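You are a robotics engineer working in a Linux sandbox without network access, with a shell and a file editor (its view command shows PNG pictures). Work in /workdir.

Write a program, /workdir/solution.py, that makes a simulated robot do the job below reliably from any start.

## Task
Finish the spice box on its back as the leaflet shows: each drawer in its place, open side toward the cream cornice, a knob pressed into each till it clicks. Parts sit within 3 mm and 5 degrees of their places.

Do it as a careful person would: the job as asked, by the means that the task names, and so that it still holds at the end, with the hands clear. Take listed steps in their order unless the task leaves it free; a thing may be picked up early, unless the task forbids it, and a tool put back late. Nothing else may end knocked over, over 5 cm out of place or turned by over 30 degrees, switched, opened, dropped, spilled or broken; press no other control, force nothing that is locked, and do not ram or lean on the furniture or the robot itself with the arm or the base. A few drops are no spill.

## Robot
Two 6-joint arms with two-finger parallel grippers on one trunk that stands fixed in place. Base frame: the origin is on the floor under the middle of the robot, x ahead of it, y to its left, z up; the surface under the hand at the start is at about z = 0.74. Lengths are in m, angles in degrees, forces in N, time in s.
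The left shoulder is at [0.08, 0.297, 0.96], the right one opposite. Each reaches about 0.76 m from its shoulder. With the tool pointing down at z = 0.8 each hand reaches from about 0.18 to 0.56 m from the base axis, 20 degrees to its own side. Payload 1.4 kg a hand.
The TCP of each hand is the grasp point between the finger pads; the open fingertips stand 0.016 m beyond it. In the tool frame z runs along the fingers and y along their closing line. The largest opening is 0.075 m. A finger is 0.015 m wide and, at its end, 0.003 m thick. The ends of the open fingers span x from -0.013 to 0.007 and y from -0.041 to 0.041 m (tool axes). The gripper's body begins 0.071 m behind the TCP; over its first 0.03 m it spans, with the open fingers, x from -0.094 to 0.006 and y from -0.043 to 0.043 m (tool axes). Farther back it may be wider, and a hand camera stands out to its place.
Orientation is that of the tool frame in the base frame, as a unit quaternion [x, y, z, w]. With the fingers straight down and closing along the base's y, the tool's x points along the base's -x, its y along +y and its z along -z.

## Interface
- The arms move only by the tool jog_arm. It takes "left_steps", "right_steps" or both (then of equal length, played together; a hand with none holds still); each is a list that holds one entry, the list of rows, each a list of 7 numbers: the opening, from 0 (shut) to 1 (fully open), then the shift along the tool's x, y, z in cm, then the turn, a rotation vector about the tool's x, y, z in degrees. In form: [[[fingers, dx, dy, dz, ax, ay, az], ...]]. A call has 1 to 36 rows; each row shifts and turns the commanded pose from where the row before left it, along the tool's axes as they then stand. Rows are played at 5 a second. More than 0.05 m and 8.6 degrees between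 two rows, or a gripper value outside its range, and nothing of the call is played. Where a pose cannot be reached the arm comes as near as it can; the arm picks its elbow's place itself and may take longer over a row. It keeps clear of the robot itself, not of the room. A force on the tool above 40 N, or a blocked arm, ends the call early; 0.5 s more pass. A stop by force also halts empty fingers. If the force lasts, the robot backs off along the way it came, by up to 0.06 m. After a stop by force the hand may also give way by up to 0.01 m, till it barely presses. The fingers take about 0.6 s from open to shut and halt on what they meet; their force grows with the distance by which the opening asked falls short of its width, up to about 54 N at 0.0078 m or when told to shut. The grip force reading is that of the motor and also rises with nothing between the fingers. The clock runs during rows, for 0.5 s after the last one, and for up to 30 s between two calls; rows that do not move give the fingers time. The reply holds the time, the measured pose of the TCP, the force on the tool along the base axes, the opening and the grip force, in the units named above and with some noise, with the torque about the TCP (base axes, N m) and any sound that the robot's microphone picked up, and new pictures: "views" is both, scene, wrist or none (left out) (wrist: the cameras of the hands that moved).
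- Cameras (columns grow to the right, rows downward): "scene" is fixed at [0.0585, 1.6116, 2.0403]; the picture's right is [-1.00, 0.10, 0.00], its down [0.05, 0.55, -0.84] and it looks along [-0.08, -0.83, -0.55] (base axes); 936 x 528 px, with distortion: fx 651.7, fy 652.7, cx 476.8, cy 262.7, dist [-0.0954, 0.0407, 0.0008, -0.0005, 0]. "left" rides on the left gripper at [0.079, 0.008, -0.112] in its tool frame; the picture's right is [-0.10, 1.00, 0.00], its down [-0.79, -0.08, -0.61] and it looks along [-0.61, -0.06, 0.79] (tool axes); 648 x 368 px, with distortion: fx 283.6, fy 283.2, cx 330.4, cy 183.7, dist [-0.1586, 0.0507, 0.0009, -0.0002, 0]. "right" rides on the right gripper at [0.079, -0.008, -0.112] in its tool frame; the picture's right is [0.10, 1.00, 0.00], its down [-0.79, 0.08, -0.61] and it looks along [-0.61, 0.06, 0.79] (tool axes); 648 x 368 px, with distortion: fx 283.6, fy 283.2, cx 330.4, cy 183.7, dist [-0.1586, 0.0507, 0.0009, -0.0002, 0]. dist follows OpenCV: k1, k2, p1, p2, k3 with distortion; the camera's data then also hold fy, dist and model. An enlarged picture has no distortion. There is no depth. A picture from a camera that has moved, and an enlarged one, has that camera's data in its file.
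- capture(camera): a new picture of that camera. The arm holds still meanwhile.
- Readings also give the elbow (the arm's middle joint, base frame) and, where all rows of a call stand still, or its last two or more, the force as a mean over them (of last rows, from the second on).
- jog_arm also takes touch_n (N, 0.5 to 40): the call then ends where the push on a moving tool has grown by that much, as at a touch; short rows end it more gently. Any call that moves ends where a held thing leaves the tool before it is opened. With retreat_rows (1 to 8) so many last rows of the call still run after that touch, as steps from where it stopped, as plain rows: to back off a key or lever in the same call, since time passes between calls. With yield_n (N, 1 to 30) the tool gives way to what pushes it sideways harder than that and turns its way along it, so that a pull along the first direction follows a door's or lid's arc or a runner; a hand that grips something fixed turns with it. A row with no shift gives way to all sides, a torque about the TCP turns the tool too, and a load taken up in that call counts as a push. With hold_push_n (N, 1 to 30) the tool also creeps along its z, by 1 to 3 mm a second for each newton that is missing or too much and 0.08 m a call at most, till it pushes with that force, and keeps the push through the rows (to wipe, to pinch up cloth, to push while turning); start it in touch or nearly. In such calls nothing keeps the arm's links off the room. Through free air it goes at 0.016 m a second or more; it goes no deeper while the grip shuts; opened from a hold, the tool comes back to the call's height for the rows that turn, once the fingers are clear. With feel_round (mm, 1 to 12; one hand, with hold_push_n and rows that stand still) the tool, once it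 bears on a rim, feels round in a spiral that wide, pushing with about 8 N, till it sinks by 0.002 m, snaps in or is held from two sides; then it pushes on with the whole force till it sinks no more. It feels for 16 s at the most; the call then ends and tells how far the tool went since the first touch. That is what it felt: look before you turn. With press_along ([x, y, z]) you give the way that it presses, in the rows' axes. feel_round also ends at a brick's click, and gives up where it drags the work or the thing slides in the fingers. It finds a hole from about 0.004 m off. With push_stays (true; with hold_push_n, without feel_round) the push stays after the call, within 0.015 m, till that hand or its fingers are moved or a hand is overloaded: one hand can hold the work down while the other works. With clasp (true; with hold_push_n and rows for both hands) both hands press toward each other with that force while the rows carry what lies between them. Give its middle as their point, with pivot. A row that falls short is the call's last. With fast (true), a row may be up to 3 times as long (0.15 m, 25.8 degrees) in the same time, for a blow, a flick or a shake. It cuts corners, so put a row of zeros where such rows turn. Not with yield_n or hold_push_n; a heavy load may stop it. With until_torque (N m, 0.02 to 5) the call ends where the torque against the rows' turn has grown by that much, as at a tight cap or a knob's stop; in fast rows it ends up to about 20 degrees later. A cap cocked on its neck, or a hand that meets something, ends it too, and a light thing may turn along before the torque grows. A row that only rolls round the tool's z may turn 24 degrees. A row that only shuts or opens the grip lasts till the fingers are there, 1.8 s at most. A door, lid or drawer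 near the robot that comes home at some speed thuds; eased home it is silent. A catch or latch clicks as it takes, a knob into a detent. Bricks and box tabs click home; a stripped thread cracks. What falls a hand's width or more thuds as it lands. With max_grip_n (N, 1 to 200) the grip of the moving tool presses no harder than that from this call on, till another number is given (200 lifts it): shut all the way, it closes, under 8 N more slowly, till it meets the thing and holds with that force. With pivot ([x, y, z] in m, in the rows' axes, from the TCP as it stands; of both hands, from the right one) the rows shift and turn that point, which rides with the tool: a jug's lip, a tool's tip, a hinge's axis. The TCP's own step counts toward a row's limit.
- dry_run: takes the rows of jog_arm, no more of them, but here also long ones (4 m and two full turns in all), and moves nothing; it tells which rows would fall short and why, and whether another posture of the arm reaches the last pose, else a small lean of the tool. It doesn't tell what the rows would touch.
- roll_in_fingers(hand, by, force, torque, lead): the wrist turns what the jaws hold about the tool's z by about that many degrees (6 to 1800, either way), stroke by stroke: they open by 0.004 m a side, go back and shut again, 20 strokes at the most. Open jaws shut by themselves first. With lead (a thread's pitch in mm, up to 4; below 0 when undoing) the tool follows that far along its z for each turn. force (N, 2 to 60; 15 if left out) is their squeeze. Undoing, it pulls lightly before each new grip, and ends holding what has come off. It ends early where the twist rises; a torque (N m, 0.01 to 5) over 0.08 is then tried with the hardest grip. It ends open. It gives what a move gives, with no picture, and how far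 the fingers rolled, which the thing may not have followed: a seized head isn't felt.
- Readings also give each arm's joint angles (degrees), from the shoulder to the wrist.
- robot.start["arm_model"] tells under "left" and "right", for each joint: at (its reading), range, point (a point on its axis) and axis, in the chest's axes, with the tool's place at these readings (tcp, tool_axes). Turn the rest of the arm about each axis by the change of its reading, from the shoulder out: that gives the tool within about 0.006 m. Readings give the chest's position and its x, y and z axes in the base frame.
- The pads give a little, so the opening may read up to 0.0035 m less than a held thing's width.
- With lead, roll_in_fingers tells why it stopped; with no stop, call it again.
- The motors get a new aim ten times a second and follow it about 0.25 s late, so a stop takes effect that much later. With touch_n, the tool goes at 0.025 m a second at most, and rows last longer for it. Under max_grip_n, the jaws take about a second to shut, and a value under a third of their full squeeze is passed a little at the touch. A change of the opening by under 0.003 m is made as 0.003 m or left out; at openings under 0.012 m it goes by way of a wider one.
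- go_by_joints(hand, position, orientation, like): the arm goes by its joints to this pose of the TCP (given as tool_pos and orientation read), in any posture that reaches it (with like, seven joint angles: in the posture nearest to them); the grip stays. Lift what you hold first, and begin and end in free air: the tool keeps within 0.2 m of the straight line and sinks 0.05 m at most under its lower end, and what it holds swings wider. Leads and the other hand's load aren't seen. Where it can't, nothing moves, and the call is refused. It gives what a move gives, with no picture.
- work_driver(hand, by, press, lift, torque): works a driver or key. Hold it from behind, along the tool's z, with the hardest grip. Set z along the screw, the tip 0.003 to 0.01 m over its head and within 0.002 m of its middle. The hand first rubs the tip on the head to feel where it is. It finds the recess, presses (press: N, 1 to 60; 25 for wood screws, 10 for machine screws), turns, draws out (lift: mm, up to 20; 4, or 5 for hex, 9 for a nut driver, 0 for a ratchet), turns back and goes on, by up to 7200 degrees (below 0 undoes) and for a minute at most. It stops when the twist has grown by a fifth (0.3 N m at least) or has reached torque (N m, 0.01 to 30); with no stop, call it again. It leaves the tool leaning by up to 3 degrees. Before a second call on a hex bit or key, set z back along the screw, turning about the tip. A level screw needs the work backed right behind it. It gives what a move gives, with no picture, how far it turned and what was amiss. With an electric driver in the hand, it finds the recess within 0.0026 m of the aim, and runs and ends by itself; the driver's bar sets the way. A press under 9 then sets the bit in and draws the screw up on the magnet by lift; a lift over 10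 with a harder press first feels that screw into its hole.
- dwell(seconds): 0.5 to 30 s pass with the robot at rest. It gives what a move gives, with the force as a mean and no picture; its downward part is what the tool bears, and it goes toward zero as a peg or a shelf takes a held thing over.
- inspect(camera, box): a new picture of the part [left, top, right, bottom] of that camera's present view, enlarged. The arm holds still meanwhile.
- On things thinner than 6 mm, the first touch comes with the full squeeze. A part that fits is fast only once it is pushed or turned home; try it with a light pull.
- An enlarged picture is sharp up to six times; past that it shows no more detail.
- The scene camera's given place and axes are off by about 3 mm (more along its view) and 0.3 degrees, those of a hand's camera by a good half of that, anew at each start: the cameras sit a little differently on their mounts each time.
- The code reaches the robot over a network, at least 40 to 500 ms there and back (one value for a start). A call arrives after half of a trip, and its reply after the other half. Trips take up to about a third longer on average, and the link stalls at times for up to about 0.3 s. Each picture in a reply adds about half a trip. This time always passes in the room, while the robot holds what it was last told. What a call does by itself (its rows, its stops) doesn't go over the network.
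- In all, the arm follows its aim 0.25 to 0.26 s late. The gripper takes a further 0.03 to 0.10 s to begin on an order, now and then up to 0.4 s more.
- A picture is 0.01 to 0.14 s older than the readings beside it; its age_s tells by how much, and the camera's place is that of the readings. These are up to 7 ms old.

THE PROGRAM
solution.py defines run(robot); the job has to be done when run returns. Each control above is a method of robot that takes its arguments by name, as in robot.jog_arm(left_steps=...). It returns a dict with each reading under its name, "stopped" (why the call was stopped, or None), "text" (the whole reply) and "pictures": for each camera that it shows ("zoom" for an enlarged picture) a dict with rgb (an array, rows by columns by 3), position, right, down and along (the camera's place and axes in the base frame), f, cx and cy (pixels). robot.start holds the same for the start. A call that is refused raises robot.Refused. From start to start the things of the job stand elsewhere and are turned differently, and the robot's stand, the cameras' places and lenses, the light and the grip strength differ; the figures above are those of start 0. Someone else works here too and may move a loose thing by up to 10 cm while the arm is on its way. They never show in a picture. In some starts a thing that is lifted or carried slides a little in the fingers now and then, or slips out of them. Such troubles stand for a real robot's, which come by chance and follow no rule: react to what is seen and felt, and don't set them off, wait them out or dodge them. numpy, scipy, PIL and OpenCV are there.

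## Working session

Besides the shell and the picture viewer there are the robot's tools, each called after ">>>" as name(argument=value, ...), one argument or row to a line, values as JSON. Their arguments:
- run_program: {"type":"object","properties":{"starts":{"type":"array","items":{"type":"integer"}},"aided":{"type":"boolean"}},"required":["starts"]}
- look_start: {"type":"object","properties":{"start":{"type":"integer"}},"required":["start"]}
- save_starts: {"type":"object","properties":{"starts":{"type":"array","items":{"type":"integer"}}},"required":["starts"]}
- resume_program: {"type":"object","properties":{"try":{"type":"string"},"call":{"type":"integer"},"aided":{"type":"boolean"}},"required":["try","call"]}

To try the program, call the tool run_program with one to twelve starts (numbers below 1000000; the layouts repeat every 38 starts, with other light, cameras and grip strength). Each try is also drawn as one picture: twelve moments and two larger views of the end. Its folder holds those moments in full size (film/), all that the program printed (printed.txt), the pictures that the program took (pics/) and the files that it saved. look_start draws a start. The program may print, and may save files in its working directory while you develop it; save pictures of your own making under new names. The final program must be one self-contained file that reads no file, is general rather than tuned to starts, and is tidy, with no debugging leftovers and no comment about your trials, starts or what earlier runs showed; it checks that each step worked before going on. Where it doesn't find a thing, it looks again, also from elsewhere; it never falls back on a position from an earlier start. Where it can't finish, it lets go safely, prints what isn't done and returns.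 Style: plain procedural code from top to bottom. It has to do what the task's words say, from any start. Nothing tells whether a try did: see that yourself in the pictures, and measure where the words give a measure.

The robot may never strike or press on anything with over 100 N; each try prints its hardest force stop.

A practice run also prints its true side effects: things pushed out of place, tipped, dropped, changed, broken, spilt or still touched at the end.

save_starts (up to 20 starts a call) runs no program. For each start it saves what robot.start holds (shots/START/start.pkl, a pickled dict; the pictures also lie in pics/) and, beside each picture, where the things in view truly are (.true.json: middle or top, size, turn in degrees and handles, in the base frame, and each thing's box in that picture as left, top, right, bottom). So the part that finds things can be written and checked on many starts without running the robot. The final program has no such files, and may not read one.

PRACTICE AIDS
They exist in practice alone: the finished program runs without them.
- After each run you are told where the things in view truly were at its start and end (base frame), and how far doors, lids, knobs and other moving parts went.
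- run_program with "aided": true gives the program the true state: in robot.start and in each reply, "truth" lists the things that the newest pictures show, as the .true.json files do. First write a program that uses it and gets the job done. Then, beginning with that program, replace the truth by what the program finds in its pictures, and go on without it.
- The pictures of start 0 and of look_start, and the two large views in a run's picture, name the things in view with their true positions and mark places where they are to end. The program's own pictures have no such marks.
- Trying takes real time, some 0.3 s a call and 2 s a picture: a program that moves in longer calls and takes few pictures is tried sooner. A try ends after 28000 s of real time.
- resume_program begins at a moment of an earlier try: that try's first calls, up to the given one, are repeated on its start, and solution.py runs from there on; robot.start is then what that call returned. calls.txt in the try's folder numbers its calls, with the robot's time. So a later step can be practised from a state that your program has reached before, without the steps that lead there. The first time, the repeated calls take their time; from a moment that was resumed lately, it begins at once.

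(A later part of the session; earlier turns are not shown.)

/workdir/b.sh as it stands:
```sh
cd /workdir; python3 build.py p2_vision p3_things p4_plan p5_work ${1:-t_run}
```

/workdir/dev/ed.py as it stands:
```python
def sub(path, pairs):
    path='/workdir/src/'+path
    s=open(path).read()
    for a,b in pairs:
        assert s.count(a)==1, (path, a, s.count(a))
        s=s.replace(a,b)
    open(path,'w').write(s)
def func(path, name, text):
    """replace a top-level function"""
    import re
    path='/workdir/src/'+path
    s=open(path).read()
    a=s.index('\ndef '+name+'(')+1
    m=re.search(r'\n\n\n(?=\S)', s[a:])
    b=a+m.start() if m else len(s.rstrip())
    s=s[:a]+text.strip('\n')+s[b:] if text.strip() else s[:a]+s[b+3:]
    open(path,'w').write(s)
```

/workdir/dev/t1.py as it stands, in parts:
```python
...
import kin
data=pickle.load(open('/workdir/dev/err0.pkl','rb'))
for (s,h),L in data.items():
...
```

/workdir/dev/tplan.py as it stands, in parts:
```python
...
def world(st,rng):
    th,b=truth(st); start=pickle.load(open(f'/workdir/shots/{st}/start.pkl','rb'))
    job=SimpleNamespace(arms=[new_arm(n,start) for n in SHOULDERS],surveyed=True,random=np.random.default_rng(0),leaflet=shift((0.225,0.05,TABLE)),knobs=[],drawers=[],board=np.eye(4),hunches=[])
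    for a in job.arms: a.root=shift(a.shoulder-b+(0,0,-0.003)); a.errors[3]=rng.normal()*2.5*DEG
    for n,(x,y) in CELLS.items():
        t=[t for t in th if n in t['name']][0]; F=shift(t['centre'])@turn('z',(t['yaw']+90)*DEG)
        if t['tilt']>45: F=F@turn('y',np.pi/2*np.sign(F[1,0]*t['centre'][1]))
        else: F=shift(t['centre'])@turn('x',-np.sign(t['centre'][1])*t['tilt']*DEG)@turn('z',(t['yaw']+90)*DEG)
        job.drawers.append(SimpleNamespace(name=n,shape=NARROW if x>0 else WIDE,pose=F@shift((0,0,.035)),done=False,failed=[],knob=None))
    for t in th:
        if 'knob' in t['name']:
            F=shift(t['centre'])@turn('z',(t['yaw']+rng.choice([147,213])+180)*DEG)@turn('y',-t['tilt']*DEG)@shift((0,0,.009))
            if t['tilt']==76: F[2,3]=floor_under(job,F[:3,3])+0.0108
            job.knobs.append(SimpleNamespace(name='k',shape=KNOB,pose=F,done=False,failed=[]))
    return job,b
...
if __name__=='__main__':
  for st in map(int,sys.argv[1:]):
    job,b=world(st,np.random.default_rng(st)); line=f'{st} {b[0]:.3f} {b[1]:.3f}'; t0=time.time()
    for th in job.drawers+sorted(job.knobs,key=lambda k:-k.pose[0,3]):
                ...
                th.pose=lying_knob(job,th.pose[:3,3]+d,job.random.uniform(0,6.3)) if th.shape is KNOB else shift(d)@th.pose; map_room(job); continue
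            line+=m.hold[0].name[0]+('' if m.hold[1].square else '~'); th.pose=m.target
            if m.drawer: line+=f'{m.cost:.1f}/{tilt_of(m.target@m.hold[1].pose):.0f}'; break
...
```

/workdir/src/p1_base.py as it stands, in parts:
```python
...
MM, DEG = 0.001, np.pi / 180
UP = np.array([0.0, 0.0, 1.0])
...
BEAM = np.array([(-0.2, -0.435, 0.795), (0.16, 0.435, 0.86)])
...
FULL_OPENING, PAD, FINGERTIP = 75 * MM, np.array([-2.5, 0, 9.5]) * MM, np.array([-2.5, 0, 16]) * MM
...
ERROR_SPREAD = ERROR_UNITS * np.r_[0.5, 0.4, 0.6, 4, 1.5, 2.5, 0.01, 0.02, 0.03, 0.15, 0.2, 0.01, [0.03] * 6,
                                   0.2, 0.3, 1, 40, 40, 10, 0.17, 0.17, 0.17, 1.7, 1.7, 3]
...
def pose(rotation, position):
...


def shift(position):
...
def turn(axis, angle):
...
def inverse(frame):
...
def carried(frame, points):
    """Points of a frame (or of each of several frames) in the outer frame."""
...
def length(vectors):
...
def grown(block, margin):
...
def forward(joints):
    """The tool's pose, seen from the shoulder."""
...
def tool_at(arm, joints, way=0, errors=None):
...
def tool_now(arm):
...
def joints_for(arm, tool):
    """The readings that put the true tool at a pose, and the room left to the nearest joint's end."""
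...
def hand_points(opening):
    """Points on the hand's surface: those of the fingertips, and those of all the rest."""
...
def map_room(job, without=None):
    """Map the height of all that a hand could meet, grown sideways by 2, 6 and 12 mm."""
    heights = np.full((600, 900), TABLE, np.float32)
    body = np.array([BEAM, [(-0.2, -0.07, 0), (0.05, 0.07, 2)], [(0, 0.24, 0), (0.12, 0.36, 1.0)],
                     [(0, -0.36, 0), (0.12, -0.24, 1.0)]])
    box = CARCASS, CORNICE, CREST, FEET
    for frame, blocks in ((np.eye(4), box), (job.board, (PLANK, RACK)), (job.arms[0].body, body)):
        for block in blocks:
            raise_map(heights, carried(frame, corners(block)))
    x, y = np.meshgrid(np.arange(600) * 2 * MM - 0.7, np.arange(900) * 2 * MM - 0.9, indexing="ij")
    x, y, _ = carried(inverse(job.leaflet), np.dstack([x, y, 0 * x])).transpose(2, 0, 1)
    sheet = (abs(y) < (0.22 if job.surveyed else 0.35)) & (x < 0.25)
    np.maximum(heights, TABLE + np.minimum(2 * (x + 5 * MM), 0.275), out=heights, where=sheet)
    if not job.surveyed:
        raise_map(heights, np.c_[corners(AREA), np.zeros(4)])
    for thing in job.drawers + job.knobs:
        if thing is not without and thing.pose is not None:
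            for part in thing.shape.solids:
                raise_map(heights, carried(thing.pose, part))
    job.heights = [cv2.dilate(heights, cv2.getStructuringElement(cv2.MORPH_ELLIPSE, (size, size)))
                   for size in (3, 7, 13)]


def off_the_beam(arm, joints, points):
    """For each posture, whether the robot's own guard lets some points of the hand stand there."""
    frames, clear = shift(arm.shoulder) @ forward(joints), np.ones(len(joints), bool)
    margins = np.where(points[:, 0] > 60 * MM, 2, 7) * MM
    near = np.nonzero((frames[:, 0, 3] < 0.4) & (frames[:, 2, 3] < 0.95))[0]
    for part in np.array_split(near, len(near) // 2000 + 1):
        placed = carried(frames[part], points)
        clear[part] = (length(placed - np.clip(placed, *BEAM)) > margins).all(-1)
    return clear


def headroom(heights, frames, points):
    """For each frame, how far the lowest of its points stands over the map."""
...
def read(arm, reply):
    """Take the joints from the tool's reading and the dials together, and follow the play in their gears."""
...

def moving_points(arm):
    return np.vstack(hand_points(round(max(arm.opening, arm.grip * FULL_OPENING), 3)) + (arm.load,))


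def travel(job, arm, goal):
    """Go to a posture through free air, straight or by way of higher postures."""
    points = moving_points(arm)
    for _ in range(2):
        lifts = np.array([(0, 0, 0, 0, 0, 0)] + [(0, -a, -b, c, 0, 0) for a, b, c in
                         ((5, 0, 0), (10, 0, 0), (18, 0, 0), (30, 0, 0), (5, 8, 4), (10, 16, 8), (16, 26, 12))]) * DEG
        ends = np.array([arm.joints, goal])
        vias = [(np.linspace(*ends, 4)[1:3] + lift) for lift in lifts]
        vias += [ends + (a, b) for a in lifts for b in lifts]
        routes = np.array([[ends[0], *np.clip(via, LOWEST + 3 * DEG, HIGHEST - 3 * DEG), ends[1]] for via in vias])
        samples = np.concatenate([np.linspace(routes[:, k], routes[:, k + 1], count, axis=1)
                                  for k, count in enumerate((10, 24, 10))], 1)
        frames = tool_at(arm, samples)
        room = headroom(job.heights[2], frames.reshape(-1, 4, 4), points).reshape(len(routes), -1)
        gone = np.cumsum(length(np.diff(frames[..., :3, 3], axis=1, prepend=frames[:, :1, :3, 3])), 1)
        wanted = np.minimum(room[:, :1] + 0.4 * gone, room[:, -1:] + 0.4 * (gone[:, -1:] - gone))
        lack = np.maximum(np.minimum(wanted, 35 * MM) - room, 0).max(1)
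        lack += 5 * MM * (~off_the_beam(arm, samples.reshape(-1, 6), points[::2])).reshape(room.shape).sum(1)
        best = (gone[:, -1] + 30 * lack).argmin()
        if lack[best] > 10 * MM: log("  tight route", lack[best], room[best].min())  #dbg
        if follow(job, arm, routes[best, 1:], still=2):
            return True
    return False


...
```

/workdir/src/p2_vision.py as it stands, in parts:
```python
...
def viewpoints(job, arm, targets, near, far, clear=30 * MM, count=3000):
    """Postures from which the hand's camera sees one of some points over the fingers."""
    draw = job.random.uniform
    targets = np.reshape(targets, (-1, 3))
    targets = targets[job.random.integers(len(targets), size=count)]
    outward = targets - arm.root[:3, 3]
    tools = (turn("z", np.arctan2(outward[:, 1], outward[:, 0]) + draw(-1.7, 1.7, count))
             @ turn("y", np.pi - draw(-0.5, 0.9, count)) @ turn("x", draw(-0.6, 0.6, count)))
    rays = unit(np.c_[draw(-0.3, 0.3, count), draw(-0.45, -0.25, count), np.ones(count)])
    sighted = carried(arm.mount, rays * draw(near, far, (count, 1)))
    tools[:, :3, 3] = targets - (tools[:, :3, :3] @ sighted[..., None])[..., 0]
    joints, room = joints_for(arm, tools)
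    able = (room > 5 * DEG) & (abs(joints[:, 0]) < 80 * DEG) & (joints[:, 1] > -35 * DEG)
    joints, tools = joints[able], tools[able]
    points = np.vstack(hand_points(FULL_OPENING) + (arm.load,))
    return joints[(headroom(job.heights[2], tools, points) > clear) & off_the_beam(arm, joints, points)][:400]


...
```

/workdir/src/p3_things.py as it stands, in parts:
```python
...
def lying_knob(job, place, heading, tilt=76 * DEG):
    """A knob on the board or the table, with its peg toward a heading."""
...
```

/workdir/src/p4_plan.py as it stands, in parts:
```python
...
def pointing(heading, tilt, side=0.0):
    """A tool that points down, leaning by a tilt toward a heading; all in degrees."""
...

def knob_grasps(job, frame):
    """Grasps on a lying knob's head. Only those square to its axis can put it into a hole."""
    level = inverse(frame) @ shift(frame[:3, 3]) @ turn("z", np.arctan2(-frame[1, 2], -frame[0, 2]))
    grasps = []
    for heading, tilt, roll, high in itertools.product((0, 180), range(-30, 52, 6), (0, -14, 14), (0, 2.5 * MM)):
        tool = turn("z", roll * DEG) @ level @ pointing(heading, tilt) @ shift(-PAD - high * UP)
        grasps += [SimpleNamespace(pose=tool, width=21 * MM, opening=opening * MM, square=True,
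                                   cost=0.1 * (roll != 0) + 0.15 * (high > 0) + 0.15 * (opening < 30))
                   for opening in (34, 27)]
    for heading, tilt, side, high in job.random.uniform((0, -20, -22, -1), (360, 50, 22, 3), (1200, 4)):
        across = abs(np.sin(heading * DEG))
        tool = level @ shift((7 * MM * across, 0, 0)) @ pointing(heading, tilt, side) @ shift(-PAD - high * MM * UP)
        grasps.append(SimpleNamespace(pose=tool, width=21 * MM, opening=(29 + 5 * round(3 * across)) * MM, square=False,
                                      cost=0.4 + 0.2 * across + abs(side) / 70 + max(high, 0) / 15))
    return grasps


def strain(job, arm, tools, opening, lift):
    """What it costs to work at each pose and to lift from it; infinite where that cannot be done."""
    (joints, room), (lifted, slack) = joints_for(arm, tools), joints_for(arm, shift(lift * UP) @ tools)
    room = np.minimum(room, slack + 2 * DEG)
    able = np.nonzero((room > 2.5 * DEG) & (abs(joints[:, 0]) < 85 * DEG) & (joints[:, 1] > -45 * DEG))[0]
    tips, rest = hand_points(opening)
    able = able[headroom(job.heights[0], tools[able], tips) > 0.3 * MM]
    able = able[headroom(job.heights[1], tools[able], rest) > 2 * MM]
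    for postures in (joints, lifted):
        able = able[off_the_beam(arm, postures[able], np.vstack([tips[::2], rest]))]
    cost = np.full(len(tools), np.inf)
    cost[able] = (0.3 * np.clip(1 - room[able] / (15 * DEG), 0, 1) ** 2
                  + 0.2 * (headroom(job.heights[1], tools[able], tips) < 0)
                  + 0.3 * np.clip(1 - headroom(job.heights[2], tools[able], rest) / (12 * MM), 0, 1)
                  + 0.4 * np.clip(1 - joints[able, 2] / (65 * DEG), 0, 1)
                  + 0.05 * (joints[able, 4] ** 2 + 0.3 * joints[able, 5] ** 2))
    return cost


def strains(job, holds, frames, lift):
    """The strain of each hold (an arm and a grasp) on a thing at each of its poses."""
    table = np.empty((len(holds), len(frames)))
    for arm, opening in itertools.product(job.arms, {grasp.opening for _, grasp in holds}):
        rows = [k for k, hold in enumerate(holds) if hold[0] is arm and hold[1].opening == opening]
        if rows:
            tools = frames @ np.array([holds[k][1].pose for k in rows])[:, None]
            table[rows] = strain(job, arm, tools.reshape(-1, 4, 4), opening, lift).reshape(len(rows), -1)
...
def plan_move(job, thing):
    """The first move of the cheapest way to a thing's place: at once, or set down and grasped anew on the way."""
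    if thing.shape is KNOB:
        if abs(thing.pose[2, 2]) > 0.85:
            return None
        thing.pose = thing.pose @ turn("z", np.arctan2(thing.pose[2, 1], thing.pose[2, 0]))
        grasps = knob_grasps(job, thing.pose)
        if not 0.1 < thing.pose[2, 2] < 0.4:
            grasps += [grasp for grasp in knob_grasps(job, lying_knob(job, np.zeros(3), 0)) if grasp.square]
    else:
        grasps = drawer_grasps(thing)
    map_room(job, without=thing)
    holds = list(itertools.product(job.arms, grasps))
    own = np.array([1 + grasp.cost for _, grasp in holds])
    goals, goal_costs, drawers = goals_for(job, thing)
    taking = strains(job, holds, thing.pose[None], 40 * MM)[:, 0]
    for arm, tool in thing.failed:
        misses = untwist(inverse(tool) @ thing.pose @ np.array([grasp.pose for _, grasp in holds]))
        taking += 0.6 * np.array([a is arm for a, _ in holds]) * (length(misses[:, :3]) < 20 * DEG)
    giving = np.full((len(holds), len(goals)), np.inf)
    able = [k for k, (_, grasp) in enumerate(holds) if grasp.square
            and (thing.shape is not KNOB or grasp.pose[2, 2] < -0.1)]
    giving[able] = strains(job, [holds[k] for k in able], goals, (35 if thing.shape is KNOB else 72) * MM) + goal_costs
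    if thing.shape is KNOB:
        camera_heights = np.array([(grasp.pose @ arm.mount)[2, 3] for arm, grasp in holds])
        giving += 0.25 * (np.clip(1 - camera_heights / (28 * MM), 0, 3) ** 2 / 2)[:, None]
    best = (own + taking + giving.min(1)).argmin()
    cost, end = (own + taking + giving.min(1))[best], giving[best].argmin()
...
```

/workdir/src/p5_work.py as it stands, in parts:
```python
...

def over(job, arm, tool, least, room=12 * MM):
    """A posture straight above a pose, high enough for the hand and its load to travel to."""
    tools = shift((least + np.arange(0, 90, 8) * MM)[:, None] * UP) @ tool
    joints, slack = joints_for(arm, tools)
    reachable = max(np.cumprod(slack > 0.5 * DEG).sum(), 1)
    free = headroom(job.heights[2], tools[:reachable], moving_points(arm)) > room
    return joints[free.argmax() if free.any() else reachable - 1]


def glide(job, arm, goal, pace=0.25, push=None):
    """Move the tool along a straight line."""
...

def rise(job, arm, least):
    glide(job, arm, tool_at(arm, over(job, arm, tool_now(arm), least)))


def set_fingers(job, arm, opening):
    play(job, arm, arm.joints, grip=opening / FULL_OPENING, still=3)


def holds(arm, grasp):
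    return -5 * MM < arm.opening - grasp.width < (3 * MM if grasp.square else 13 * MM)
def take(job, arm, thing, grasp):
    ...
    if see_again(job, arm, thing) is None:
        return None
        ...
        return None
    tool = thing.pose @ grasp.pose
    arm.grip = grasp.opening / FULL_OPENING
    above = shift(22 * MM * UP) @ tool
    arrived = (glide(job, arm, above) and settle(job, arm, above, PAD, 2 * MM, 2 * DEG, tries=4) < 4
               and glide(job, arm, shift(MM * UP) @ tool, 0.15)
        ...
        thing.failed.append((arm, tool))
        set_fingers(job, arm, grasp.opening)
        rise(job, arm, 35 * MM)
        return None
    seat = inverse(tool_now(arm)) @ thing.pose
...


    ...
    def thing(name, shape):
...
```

```bash
cd /workdir; cat > /tmp/e7.py <<'EOF'
import sys; sys.path.insert(0,'/workdir/dev')
from ed import *
func('p1_base.py','off_the_beam','''
def beside_beam(arm, joints):
    """The tool's poses in the robot's base frame: the true ones, and those by which the robot guards itself."""
    return np.array([inverse(arm.body) @ tool_at(arm, joints), shift(arm.shoulder) @ forward(joints)])


def beam_room(arm, joints, points):
    """For each posture, how far some points of the hand stay from the beam of the robot's stand."""
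    frames, room = beside_beam(arm, joints).astype(np.float32), np.full(len(joints), 0.1)
    near = np.nonzero((frames[1, :, 0, 3] < 0.42) & (frames[1, :, 2, 3] < 0.97))[0]
    for part in np.array_split(near, len(near) // 1500 + 1):
        placed = carried(frames[:, part], points.astype(np.float32))
        room[part] = length(placed - np.clip(placed, *BEAM.astype(np.float32))).min((0, 2))
    return room


def raised(arm, tools, height, tips):
    """Poses some height above others, and so far out from the beam that the fingertips can pass it."""
    placed = carried(beside_beam(arm, joints_for(arm, tools)[0]), tips)
    beneath = (placed[..., 2] < BEAM[1, 2]) & (abs(placed[..., 1]) < BEAM[1, 1] + 15 * MM)
    out = np.clip(beneath * (BEAM[1, 0] + 10 * MM - placed[..., 0]), 0, 25 * MM).max((0, -1))
    return shift(np.multiply.outer(height, UP) + np.multiply.outer(out, arm.body[:3, 0])) @ tools
''')
sub('p1_base.py',[
('''    body = np.array([BEAM, [(-0.2, -0.07, 0), (0.05, 0.07, 2)], [(0, 0.24, 0), (0.12, 0.36, 1.0)],
                     [(0, -0.36, 0), (0.12, -0.24, 1.0)]])
''','''    body = np.array([grown(BEAM, -25 * MM), [(-0.2, -0.07, 0), (0.05, 0.07, 2)], [(0, 0.24, 0), (0.12, 0.36, 1.0)],
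                     [(0, -0.36, 0), (0.12, -0.24, 1.0)]])
'''),
('''        room = headroom(job.heights[2], frames.reshape(-1, 4, 4), points).reshape(len(routes), -1)
''','''        room = free_room(job, arm, samples.reshape(-1, 6), points).reshape(len(routes), -1)
'''),
('''        lack += 5 * MM * (~off_the_beam(arm, samples.reshape(-1, 6), points[::2])).reshape(room.shape).sum(1)
''',''),
('''def moving_points(arm):
    return np.vstack(hand_points(round(max(arm.opening, arm.grip * FULL_OPENING), 3)) + (arm.load,))
''','''def moving_parts(arm):
    tips, rest = hand_points(round(max(arm.opening, arm.grip * FULL_OPENING), 3))
    return np.vstack([tips, arm.load]), rest


def free_room(job, arm, joints, points):
    """For each posture, how far some points of the hand stay from everything."""
    return np.minimum(headroom(job.heights[2], tool_at(arm, joints), points), beam_room(arm, joints, points))
'''),
('    points = moving_points(arm)\n','    points = np.vstack(moving_parts(arm))\n'),
])
sub('p2_vision.py',[
('''    joints, tools = joints[able], tools[able]
    points = np.vstack(hand_points(FULL_OPENING) + (arm.load,))
    return joints[(headroom(job.heights[2], tools, points) > clear) & off_the_beam(arm, joints, points)][:400]
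''','''    joints = joints[able]
    return joints[free_room(job, arm, joints, np.vstack(hand_points(FULL_OPENING) + (arm.load,))) > clear][:400]
'''),
])
func('p4_plan.py','strain','''
def strain(job, arm, tools, opening, lift):
    """What it costs to work at each pose and to lift from it; infinite where that cannot be done."""
    joints, slack = joints_for(arm, tools)
    able = np.nonzero((slack > 2.5 * DEG) & (abs(joints[:, 0]) < 85 * DEG) & (joints[:, 1] > -45 * DEG))[0]
    tips, rest = hand_points(opening)
    able = able[headroom(job.heights[0], tools[able], tips) > 0.3 * MM]
    able = able[headroom(job.heights[1], tools[able], rest) > 2 * MM]
    joints, slack, places = joints[able], slack[able], tools[able]
    room = beam_room(arm, joints, np.vstack([tips, rest]))
    for height in {min(lift, 22 * MM), lift}:
        above = raised(arm, places, height, tips)
        postures, spare = joints_for(arm, above)
        slack, near = np.minimum(slack, spare + 2 * DEG), room < 60 * MM
        room[near] = np.minimum(beam_room(arm, postures[near], np.vstack([tips, rest])), room[near])
        room[near] *= headroom(job.heights[1], above[near], rest) > 2 * MM
    cost = np.full(len(tools), np.inf)
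    cost[able] = (0.3 * np.clip(1 - slack / (15 * DEG), 0, 1) ** 2
                  + 0.2 * (headroom(job.heights[1], places, tips) < 0)
                  + 0.3 * np.clip(1 - headroom(job.heights[2], places, rest) / (12 * MM), 0, 1)
                  + 0.8 * np.clip(1 - room / (22 * MM), 0, 1)
                  + 0.4 * np.clip(1 - joints[:, 2] / (65 * DEG), 0, 1)
                  + 0.05 * (joints[:, 4] ** 2 + 0.3 * joints[:, 5] ** 2))
    cost[able[(slack < 2.5 * DEG) | (room < 5 * MM)]] = np.inf
    return cost
''')
func('p4_plan.py','knob_grasps','''
def square_grasps(frame):
    """Grasps on a lying knob's head that are square to its axis. Only those can put it into a hole."""
    level = inverse(frame) @ shift(frame[:3, 3]) @ turn("z", np.arctan2(-frame[1, 2], -frame[0, 2]))
    grasps = []
    for heading, tilt, roll, high in itertools.product((0, 180), range(-36, 52, 6), (0, -14, 14), (0, 2.5 * MM)):
        tool = turn("z", roll * DEG) @ level @ pointing(heading, tilt) @ shift(-PAD - high * UP)
        grasps += [SimpleNamespace(pose=tool, width=21 * MM, opening=opening * MM, square=True,
                                   cost=0.1 * (roll != 0) + 0.15 * (high > 0) + 0.15 * (opening < 30))
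                   for opening in (34, 27)]
    return grasps


def rough_grasps(job, frame, count):
    """Grasps from any side that serve to lay a knob down somewhere else."""
    level = inverse(frame) @ shift(frame[:3, 3]) @ turn("z", np.arctan2(-frame[1, 2], -frame[0, 2]))
    heading, tilt, side, high, aside = job.random.uniform((0, -42, -34, -1, -4), (360, 62, 34, 5, 4), (count, 5)).T
    across = abs(np.sin(heading * DEG))
    tools = (level @ shift(np.outer(across, (7 * MM, 0, 0))) @ pointing(heading, tilt, side)
             @ shift(np.c_[aside, 0 * high, -high] * MM - PAD))
    costs = 0.4 + 0.2 * across + (side / 36) ** 2 + np.maximum(high, 0) ** 2 * (1 + across) / 30 + (aside / 7) ** 2
    return [SimpleNamespace(pose=tool, width=21 * MM, opening=(27 + 5 * wide) * MM, square=False, cost=cost)
            for tool, wide, cost in zip(tools, np.round(3 * across), costs)]
''')
sub('p4_plan.py',[
('''        grasps = knob_grasps(job, thing.pose)
        if not 0.1 < thing.pose[2, 2] < 0.4:
            grasps += [grasp for grasp in knob_grasps(job, lying_knob(job, np.zeros(3), 0)) if grasp.square]
''','''        grasps = square_grasps(thing.pose) + rough_grasps(job, thing.pose, 30000)
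        if not 0.1 < thing.pose[2, 2] < 0.4:
            grasps += square_grasps(lying_knob(job, np.zeros(3), 0))
'''),
('''    giving = np.full((len(holds), len(goals)), np.inf)
''','''    kept = np.nonzero(np.isfinite(taking) | [grasp.square for _, grasp in holds])[0]
    holds, own, taking = [holds[k] for k in kept], own[kept], taking[kept]
    giving = np.full((len(holds), len(goals)), np.inf)
'''),
])
P='p5_work.py'
func(P,'over','''
def over(job, arm, tool, least, room=12 * MM):
    """A posture above a pose, high enough for the hand and its load to travel to."""
    tips, rest = moving_parts(arm)
    joints, slack = joints_for(arm, raised(arm, tool, least + np.arange(0, 90, 8) * MM, tips))
    joints = joints[:max(np.cumprod(slack > 0.5 * DEG).sum(), 1)]
    return joints[np.minimum(free_room(job, arm, joints, np.vstack([tips, rest])), room).argmax()]
''')
func(P,'rise','''
def rise(job, arm, least):
    """Lift the hand into free air, out from beneath the beam first."""
    start = tool_now(arm)
    above, top = raised(arm, start, 22 * MM, moving_parts(arm)[0]), tool_at(arm, over(job, arm, start, least))
    if length((above - start)[:2, 3]) > 2 * MM:
        glide(job, arm, above)
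    glide(job, arm, top)
''')
sub(P,[
('''    arm.grip = grasp.opening / FULL_OPENING
    above = shift(22 * MM * UP) @ tool
''','''    set_fingers(job, arm, grasp.opening)
    above = raised(arm, tool, 22 * MM, hand_points(grasp.opening)[0])
'''),
])
EOF
python3 /tmp/e7.py; bash b.sh p6_run; cd dev; python3 - <<'EOF'
s=open('tplan.py').read()
s=s.replace("a.errors[3]=rng.normal()*2.5*DEG","a.errors[:6]=rng.normal(size=6)*ERROR_SPREAD[:6]*0.8; a.body=shift(-b+(0.002,0,-0.001))").replace("shift(a.shoulder-b+(0,0,-0.003))","shift(a.shoulder-b+(0.002,0,-0.003))")
s=s.replace("for st in map(int,sys.argv[1:]):\n    job,b=world(st,np.random.default_rng(st))","for st in map(int,sys.argv[1:]):\n    job,b=world(st%38,np.random.default_rng(st))")
s=s.replace("+('' if m.hold[1].square else '~')","+('' if m.hold[1].square else f'~{m.hold[1].cost:.1f}')")
open('tplan.py','w').write(s)
EOF
(timeout 560 python3 tplan.py 0 7 19 1 4 38 45 57 > /tmp/p1.txt 2>&1 & timeout 560 python3 tplan.py 5 6 18 22 24 42 62 > /tmp/p2.txt 2>&1; wait); cat /tmp/p1.txt /tmp/p2.txt
```

```text
2210 lines
0 0.515 -0.028 bl:rr1.3/48 te:l1.2/36 gr:r1.6/28 ye:l1.5/60 pu:r1.4/36 or:l1.2/36 cr:ll1.3/48 k:Nr[188.  10.][ 0. 40.]l~1.6l1.1/46 k:r1.1/34 k:l1.1/34 k:r1.3/28 k:l~0.6l1.0/46 k:l~0.7l1.3/46 k:r2.2/70 24s
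7 0.465 -0.178 bl:r1.1/12 te:lr1.1/12 gr:r1.1/12 ye:lr1.1/12 pu:r1.1/0 or:r1.3/24 cr:r1.1/24 k:r1.1/46 k:l1.0/40 k:rr1.0/46 k:r1.1/46 k:ll1.3/46 k:NONE[-165.   79.] k:l~1.1l1.3/46 30s
19 0.365 -0.028 bl:r1.2/12 te:l1.1/12 gr:r1.4/0 ye:Nl[-162.  357.][  0. -40.]Nl[-162.  317.][  0. -40.]Nl[-162.  277.][ 15. -37.]lr1.2/36 pu:rr1.0/12 or:l1.1/12 cr:l1.1/12 k:l1.0/46 k:ll1.0/46 k:rr1.0/28 k:Nl[-117.  -12.][ -0. -40.]l~1.2l1.0/46 k:r1.3/46 k:r~0.7r1.3/46 53s
1 0.415 -0.028 bl:r1.4/24 te:l1.4/24 gr:r1.5/28 ye:lr1.2/24 pu:r1.0/12 or:l1.2/12 cr:l1.1/24 k:l1.3/34 k:r1.1/46 k:r1.0/34 k:l2.2/64 k:r1.0/46 k:r~1.3r1.3/46 k:r1.5/34 25s
4 0.365 -0.178 bl:r1.1/0 te:r1.2/0 gr:r1.4/0 ye:r1.9/36 pu:r1.0/0 or:l1.3/36 cr:r1.2/0 k:r1.3/58 k:l1.0/46 k:l~0.6l1.0/46 k:r1.8/52 k:NONE[-168. -124.] k:r~0.9r1.0/46 32s
38 0.515 -0.028 bl:rr1.3/48 te:l1.2/36 gr:r1.5/28 ye:l1.5/60 pu:r1.4/36 or:l1.2/36 cr:lr1.3/48 k:NONE[190.   1.] k:r1.5/58 k:l1.5/52 k:r1.1/34 k:r1.6/46 k:r~0.7r1.3/46 k:l1.6/40 18s
45 0.465 -0.178 bl:r1.1/12 te:lr1.1/12 gr:r1.1/12 ye:lr1.1/12 pu:r1.0/0 or:r1.3/24 cr:r1.1/24 k:r1.1/46 k:l1.0/36 k:r~0.5r1.0/46 k:r1.2/52 k:r2.1/58 k:l~1.6r1.3/28 k:l~0.7l1.3/46 25s
57 0.365 -0.028 bl:r1.2/12 te:l1.1/12 gr:r1.4/0 ye:Nl[-162.  357.][  0. -40.]Nl[-162.  317.][  0. -40.]Nl[-162.  277.][ 15. -37.]lr1.2/36 pu:rr1.1/12 or:l1.0/0 cr:l1.1/12 k:l1.0/46 k:l2.0/70 k:l~0.6l1.0/46 k:rr1.0/40 k:r1.3/46 k:l~0.6l1.3/46 49s
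5 0.415 -0.178 bl:r1.1/0 te:r1.2/36 gr:r1.3/12 ye:lr1.2/36 pu:r1.2/14 or:lr1.1/24 cr:r1.1/12 k:l1.0/46 k:r1.1/28 k:r1.1/46 k:r1.0/46 k:r1.3/46 k:l1.3/46 k:r1.6/58 21s
6 0.365 -0.178 bl:r1.3/0 te:r1.6/0 gr:r1.1/0 ye:r1.1/0 pu:r1.0/0 or:r1.4/48 cr:r1.2/24 k:l1.2/58 k:l1.3/52 k:r1.6/70 k:Nr[-114.  -60.][ 0. 40.]ll1.0/46 k:lr1.3/28 k:r1.6/46 k:r2.1/58 35s
18 0.415 -0.028 bl:r1.5/24 te:l1.7/12 gr:r1.1/12 ye:l1.7/75 pu:rr1.0/12 or:l1.0/12 cr:l1.4/24 k:rr1.0/46 k:l1.0/46 k:rr1.0/46 k:l1.0/46 k:lr1.3/28 k:r1.8/52 k:r~1.0r1.3/46 38s
22 0.415 0.022 bl:l1.5/24 te:l1.1/12 gr:rr1.1/12 ye:l1.2/24 pu:l1.2/36 or:l1.0/12 cr:l1.1/12 k:l1.1/40 k:l1.0/52 k:l1.7/58 k:l1.1/52 k:r1.3/40 k:r~1.6r1.3/46 k:r1.3/46 24s
24 0.365 -0.028 bl:l1.2/36 te:l1.4/12 gr:r1.1/12 ye:l1.2/24 pu:r1.1/12 or:l1.0/12 cr:l1.5/28 k:l1.5/58 k:r1.0/28 k:ll1.0/46 k:r1.4/34 k:l1.6/46 k:Nr[-168.    4.][  0. -40.]NONE[-168.  -36.] k:Nl[-183.  -95.][  0. -40.]l~0.9l1.3/46 39s
42 0.365 -0.178 bl:r1.1/0 te:r1.3/0 gr:r1.4/0 ye:r1.9/36 pu:r1.0/0 or:l1.2/36 cr:r1.2/0 k:r1.4/58 k:l1.0/46 k:l~0.6l1.0/46 k:r1.9/70 k:r~0.6r1.3/46 k:r~2.5r1.3/46 34s
62 0.365 -0.028 bl:l1.2/36 te:l1.4/12 gr:r1.1/0 ye:l1.2/24 pu:r1.1/12 or:l1.0/12 cr:l1.5/28 k:l1.6/58 k:r1.0/28 k:ll1.0/46 k:r1.4/34 k:l1.6/46 k:l~1.1l1.3/46 k:l~0.7l1.3/46 35s
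```

```bash
cd /workdir; cat > /tmp/e8.py <<'EOF'
import sys,re; sys.path.insert(0,'/workdir/dev')
from ed import *
for f in ('p1_base','p2_vision','p3_things','p4_plan','p5_work'):
    p=f'/workdir/src/{f}.py'; s=open(p).read()
    s=re.sub(r'heights\[([012])\]',lambda m:'heights[%d]'%{'0':2,'1':6,'2':12}[m[1]],s); open(p,'w').write(s)
sub('p1_base.py',[
('''    job.heights = [cv2.dilate(heights, cv2.getStructuringElement(cv2.MORPH_ELLIPSE, (size, size)))
                   for size in (3, 7, 13)]
''','''    job.heights = {margin: cv2.dilate(heights, cv2.getStructuringElement(cv2.MORPH_ELLIPSE, (margin + 1,) * 2))
                   for margin in (0, 2, 6, 12)}
'''),
('grown sideways by 2, 6 and 12 mm.','grown sideways by 0, 2, 6 and 12 mm.'),
])
sub('p4_plan.py',[
('''    able = able[headroom(job.heights[2], tools[able], tips) > 0.3 * MM]
    able = able[headroom(job.heights[6], tools[able], rest) > 2 * MM]
''','''    able = able[headroom(job.heights[0], tools[able], tips) > 0]
    able = able[headroom(job.heights[2], tools[able], rest) > MM]
'''),
('room[near] *= headroom(job.heights[6], above[near], rest) > 2 * MM','room[near] *= headroom(job.heights[2], above[near], rest) > MM'),
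('''                  + 0.2 * (headroom(job.heights[6], places, tips) < 0)
''','''                  + 1.4 * (headroom(job.heights[2], places, tips) < 0.3 * MM)
                  + 1.4 * (headroom(job.heights[6], places, rest) < 2 * MM)
                  + 0.2 * (headroom(job.heights[6], places, tips) < 0)
'''),
])
EOF
python3 /tmp/e8.py; bash b.sh p6_run; cd dev;  sed -i "s/f'~{m.hold\[1\].cost:.1f}'/f'~{m.cost:.1f}'/" tplan.py
(timeout 560 python3 tplan.py 0 7 19 1 4 38 45 76 114 > /tmp/p1.txt 2>&1 & timeout 560 python3 tplan.py 6 22 24 42 62 80 100 83 > /tmp/p2.txt 2>&1; wait); cat /tmp/p1.txt /tmp/p2.txt | sed 's/bl:.*cr:[^ ]*//'; grep -o "ye:[^ ]*" /tmp/p1.txt | head -3
```

```text
2212 lines
0 0.515 -0.028  k:Nr[188.  10.][ 0. 40.]l~4.2l1.1/46 k:r1.1/34 k:l1.1/34 k:r1.3/28 k:l~2.7l1.0/46 k:l~3.0l1.3/46 k:r2.2/70 28s
7 0.465 -0.178  k:r1.1/46 k:l1.0/40 k:rr1.0/46 k:r1.1/46 k:ll1.3/46 k:Nl[-165.   79.][  0. -40.]l~3.4l1.3/46 k:r~3.3r1.3/46 42s
19 0.365 -0.028  k:l1.0/46 k:ll1.0/46 k:rr1.0/28 k:r~6.9r1.0/46 k:r1.3/46 k:r~3.5r1.3/46 49s
1 0.415 -0.028  k:l1.3/34 k:r1.1/46 k:r1.0/34 k:l2.2/64 k:r1.0/46 k:r~4.1r1.3/46 k:r1.5/34 28s
4 0.365 -0.178  k:r1.3/58 k:l1.0/46 k:l~3.6l1.0/46 k:r1.8/52 k:r~7.4r1.0/46 k:r~3.4r1.3/46 41s
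38 0.515 -0.028  k:NONE[190.   1.] k:r1.5/58 k:l1.5/52 k:r1.1/34 k:r1.6/46 k:r~3.2r1.3/46 k:l1.6/40 22s
45 0.465 -0.178  k:r1.1/46 k:l1.0/36 k:r~2.6r1.0/46 k:r1.2/52 k:r2.1/58 k:l~4.3r1.3/28 k:l~3.4l1.3/46 30s
76 0.515 -0.028  k:Nr[188.  10.][ 0. 40.]l~4.6l1.0/46 k:r1.6/58 k:l1.5/52 k:r1.1/28 k:l~2.9l1.3/46 k:l~3.1l1.3/46 k:r2.2/70 26s
114 0.515 -0.028  k:Nr[190.   1.][ 0. 40.]Nl[190.  41.][  0. -40.]Nr[190.   1.][ 0. 40.]Nl[190.  41.][  0. -40.]Nr[190.   1.][ 0. 40.]NONE[190.  41.] k:r1.6/58 k:l1.5/52 k:l1.9/58 k:l~2.7l1.0/46 k:r~2.8r1.0/46 k:r2.2/70 39s
6 0.365 -0.178  k:l1.2/58 k:l1.3/52 k:r1.6/70 k:rr1.0/46 k:lr1.3/34 k:r1.6/46 k:r2.1/58 37s
22 0.415 0.022  k:l1.1/40 k:l1.0/52 k:l1.7/58 k:l1.1/52 k:r1.3/40 k:r~3.9r1.3/46 k:r1.3/46 29s
24 0.365 -0.028  k:l1.5/58 k:r1.0/28 k:ll1.0/46 k:r1.4/34 k:l1.6/46 k:r~5.9r1.3/46 k:l~4.6l1.3/46 41s
42 0.365 -0.178  k:r1.4/58 k:l1.0/46 k:l~3.7l1.0/46 k:r1.9/70 k:r~3.5r1.3/46 k:r~5.8r1.3/46 43s
62 0.365 -0.028  k:l1.6/58 k:r1.0/28 k:ll1.0/46 k:r1.4/34 k:l1.6/46 k:l~4.4l1.3/46 k:l~3.7l1.3/46 42s
80 0.365 -0.178  k:r1.3/52 k:l1.0/46 k:r~3.4r1.0/28 k:r1.9/70 k:r~7.5r1.3/46 k:r~3.3r1.3/46 41s
100 0.365 -0.028  k:l1.0/46 k:r1.0/28 k:ll1.0/46 k:r1.3/34 k:rr1.3/28 k:l~4.5l1.3/46 k:r~3.7r1.3/40 45s
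83 0.465 -0.178  k:l1.2/46 k:l1.0/40 k:rr1.0/46 k:r1.2/52 k:ll1.3/46 k:l~4.7r1.3/28 k:l~3.1l1.3/46 38s
ye:l1.5/60
ye:lr1.1/12
ye:lr1.2/24
```

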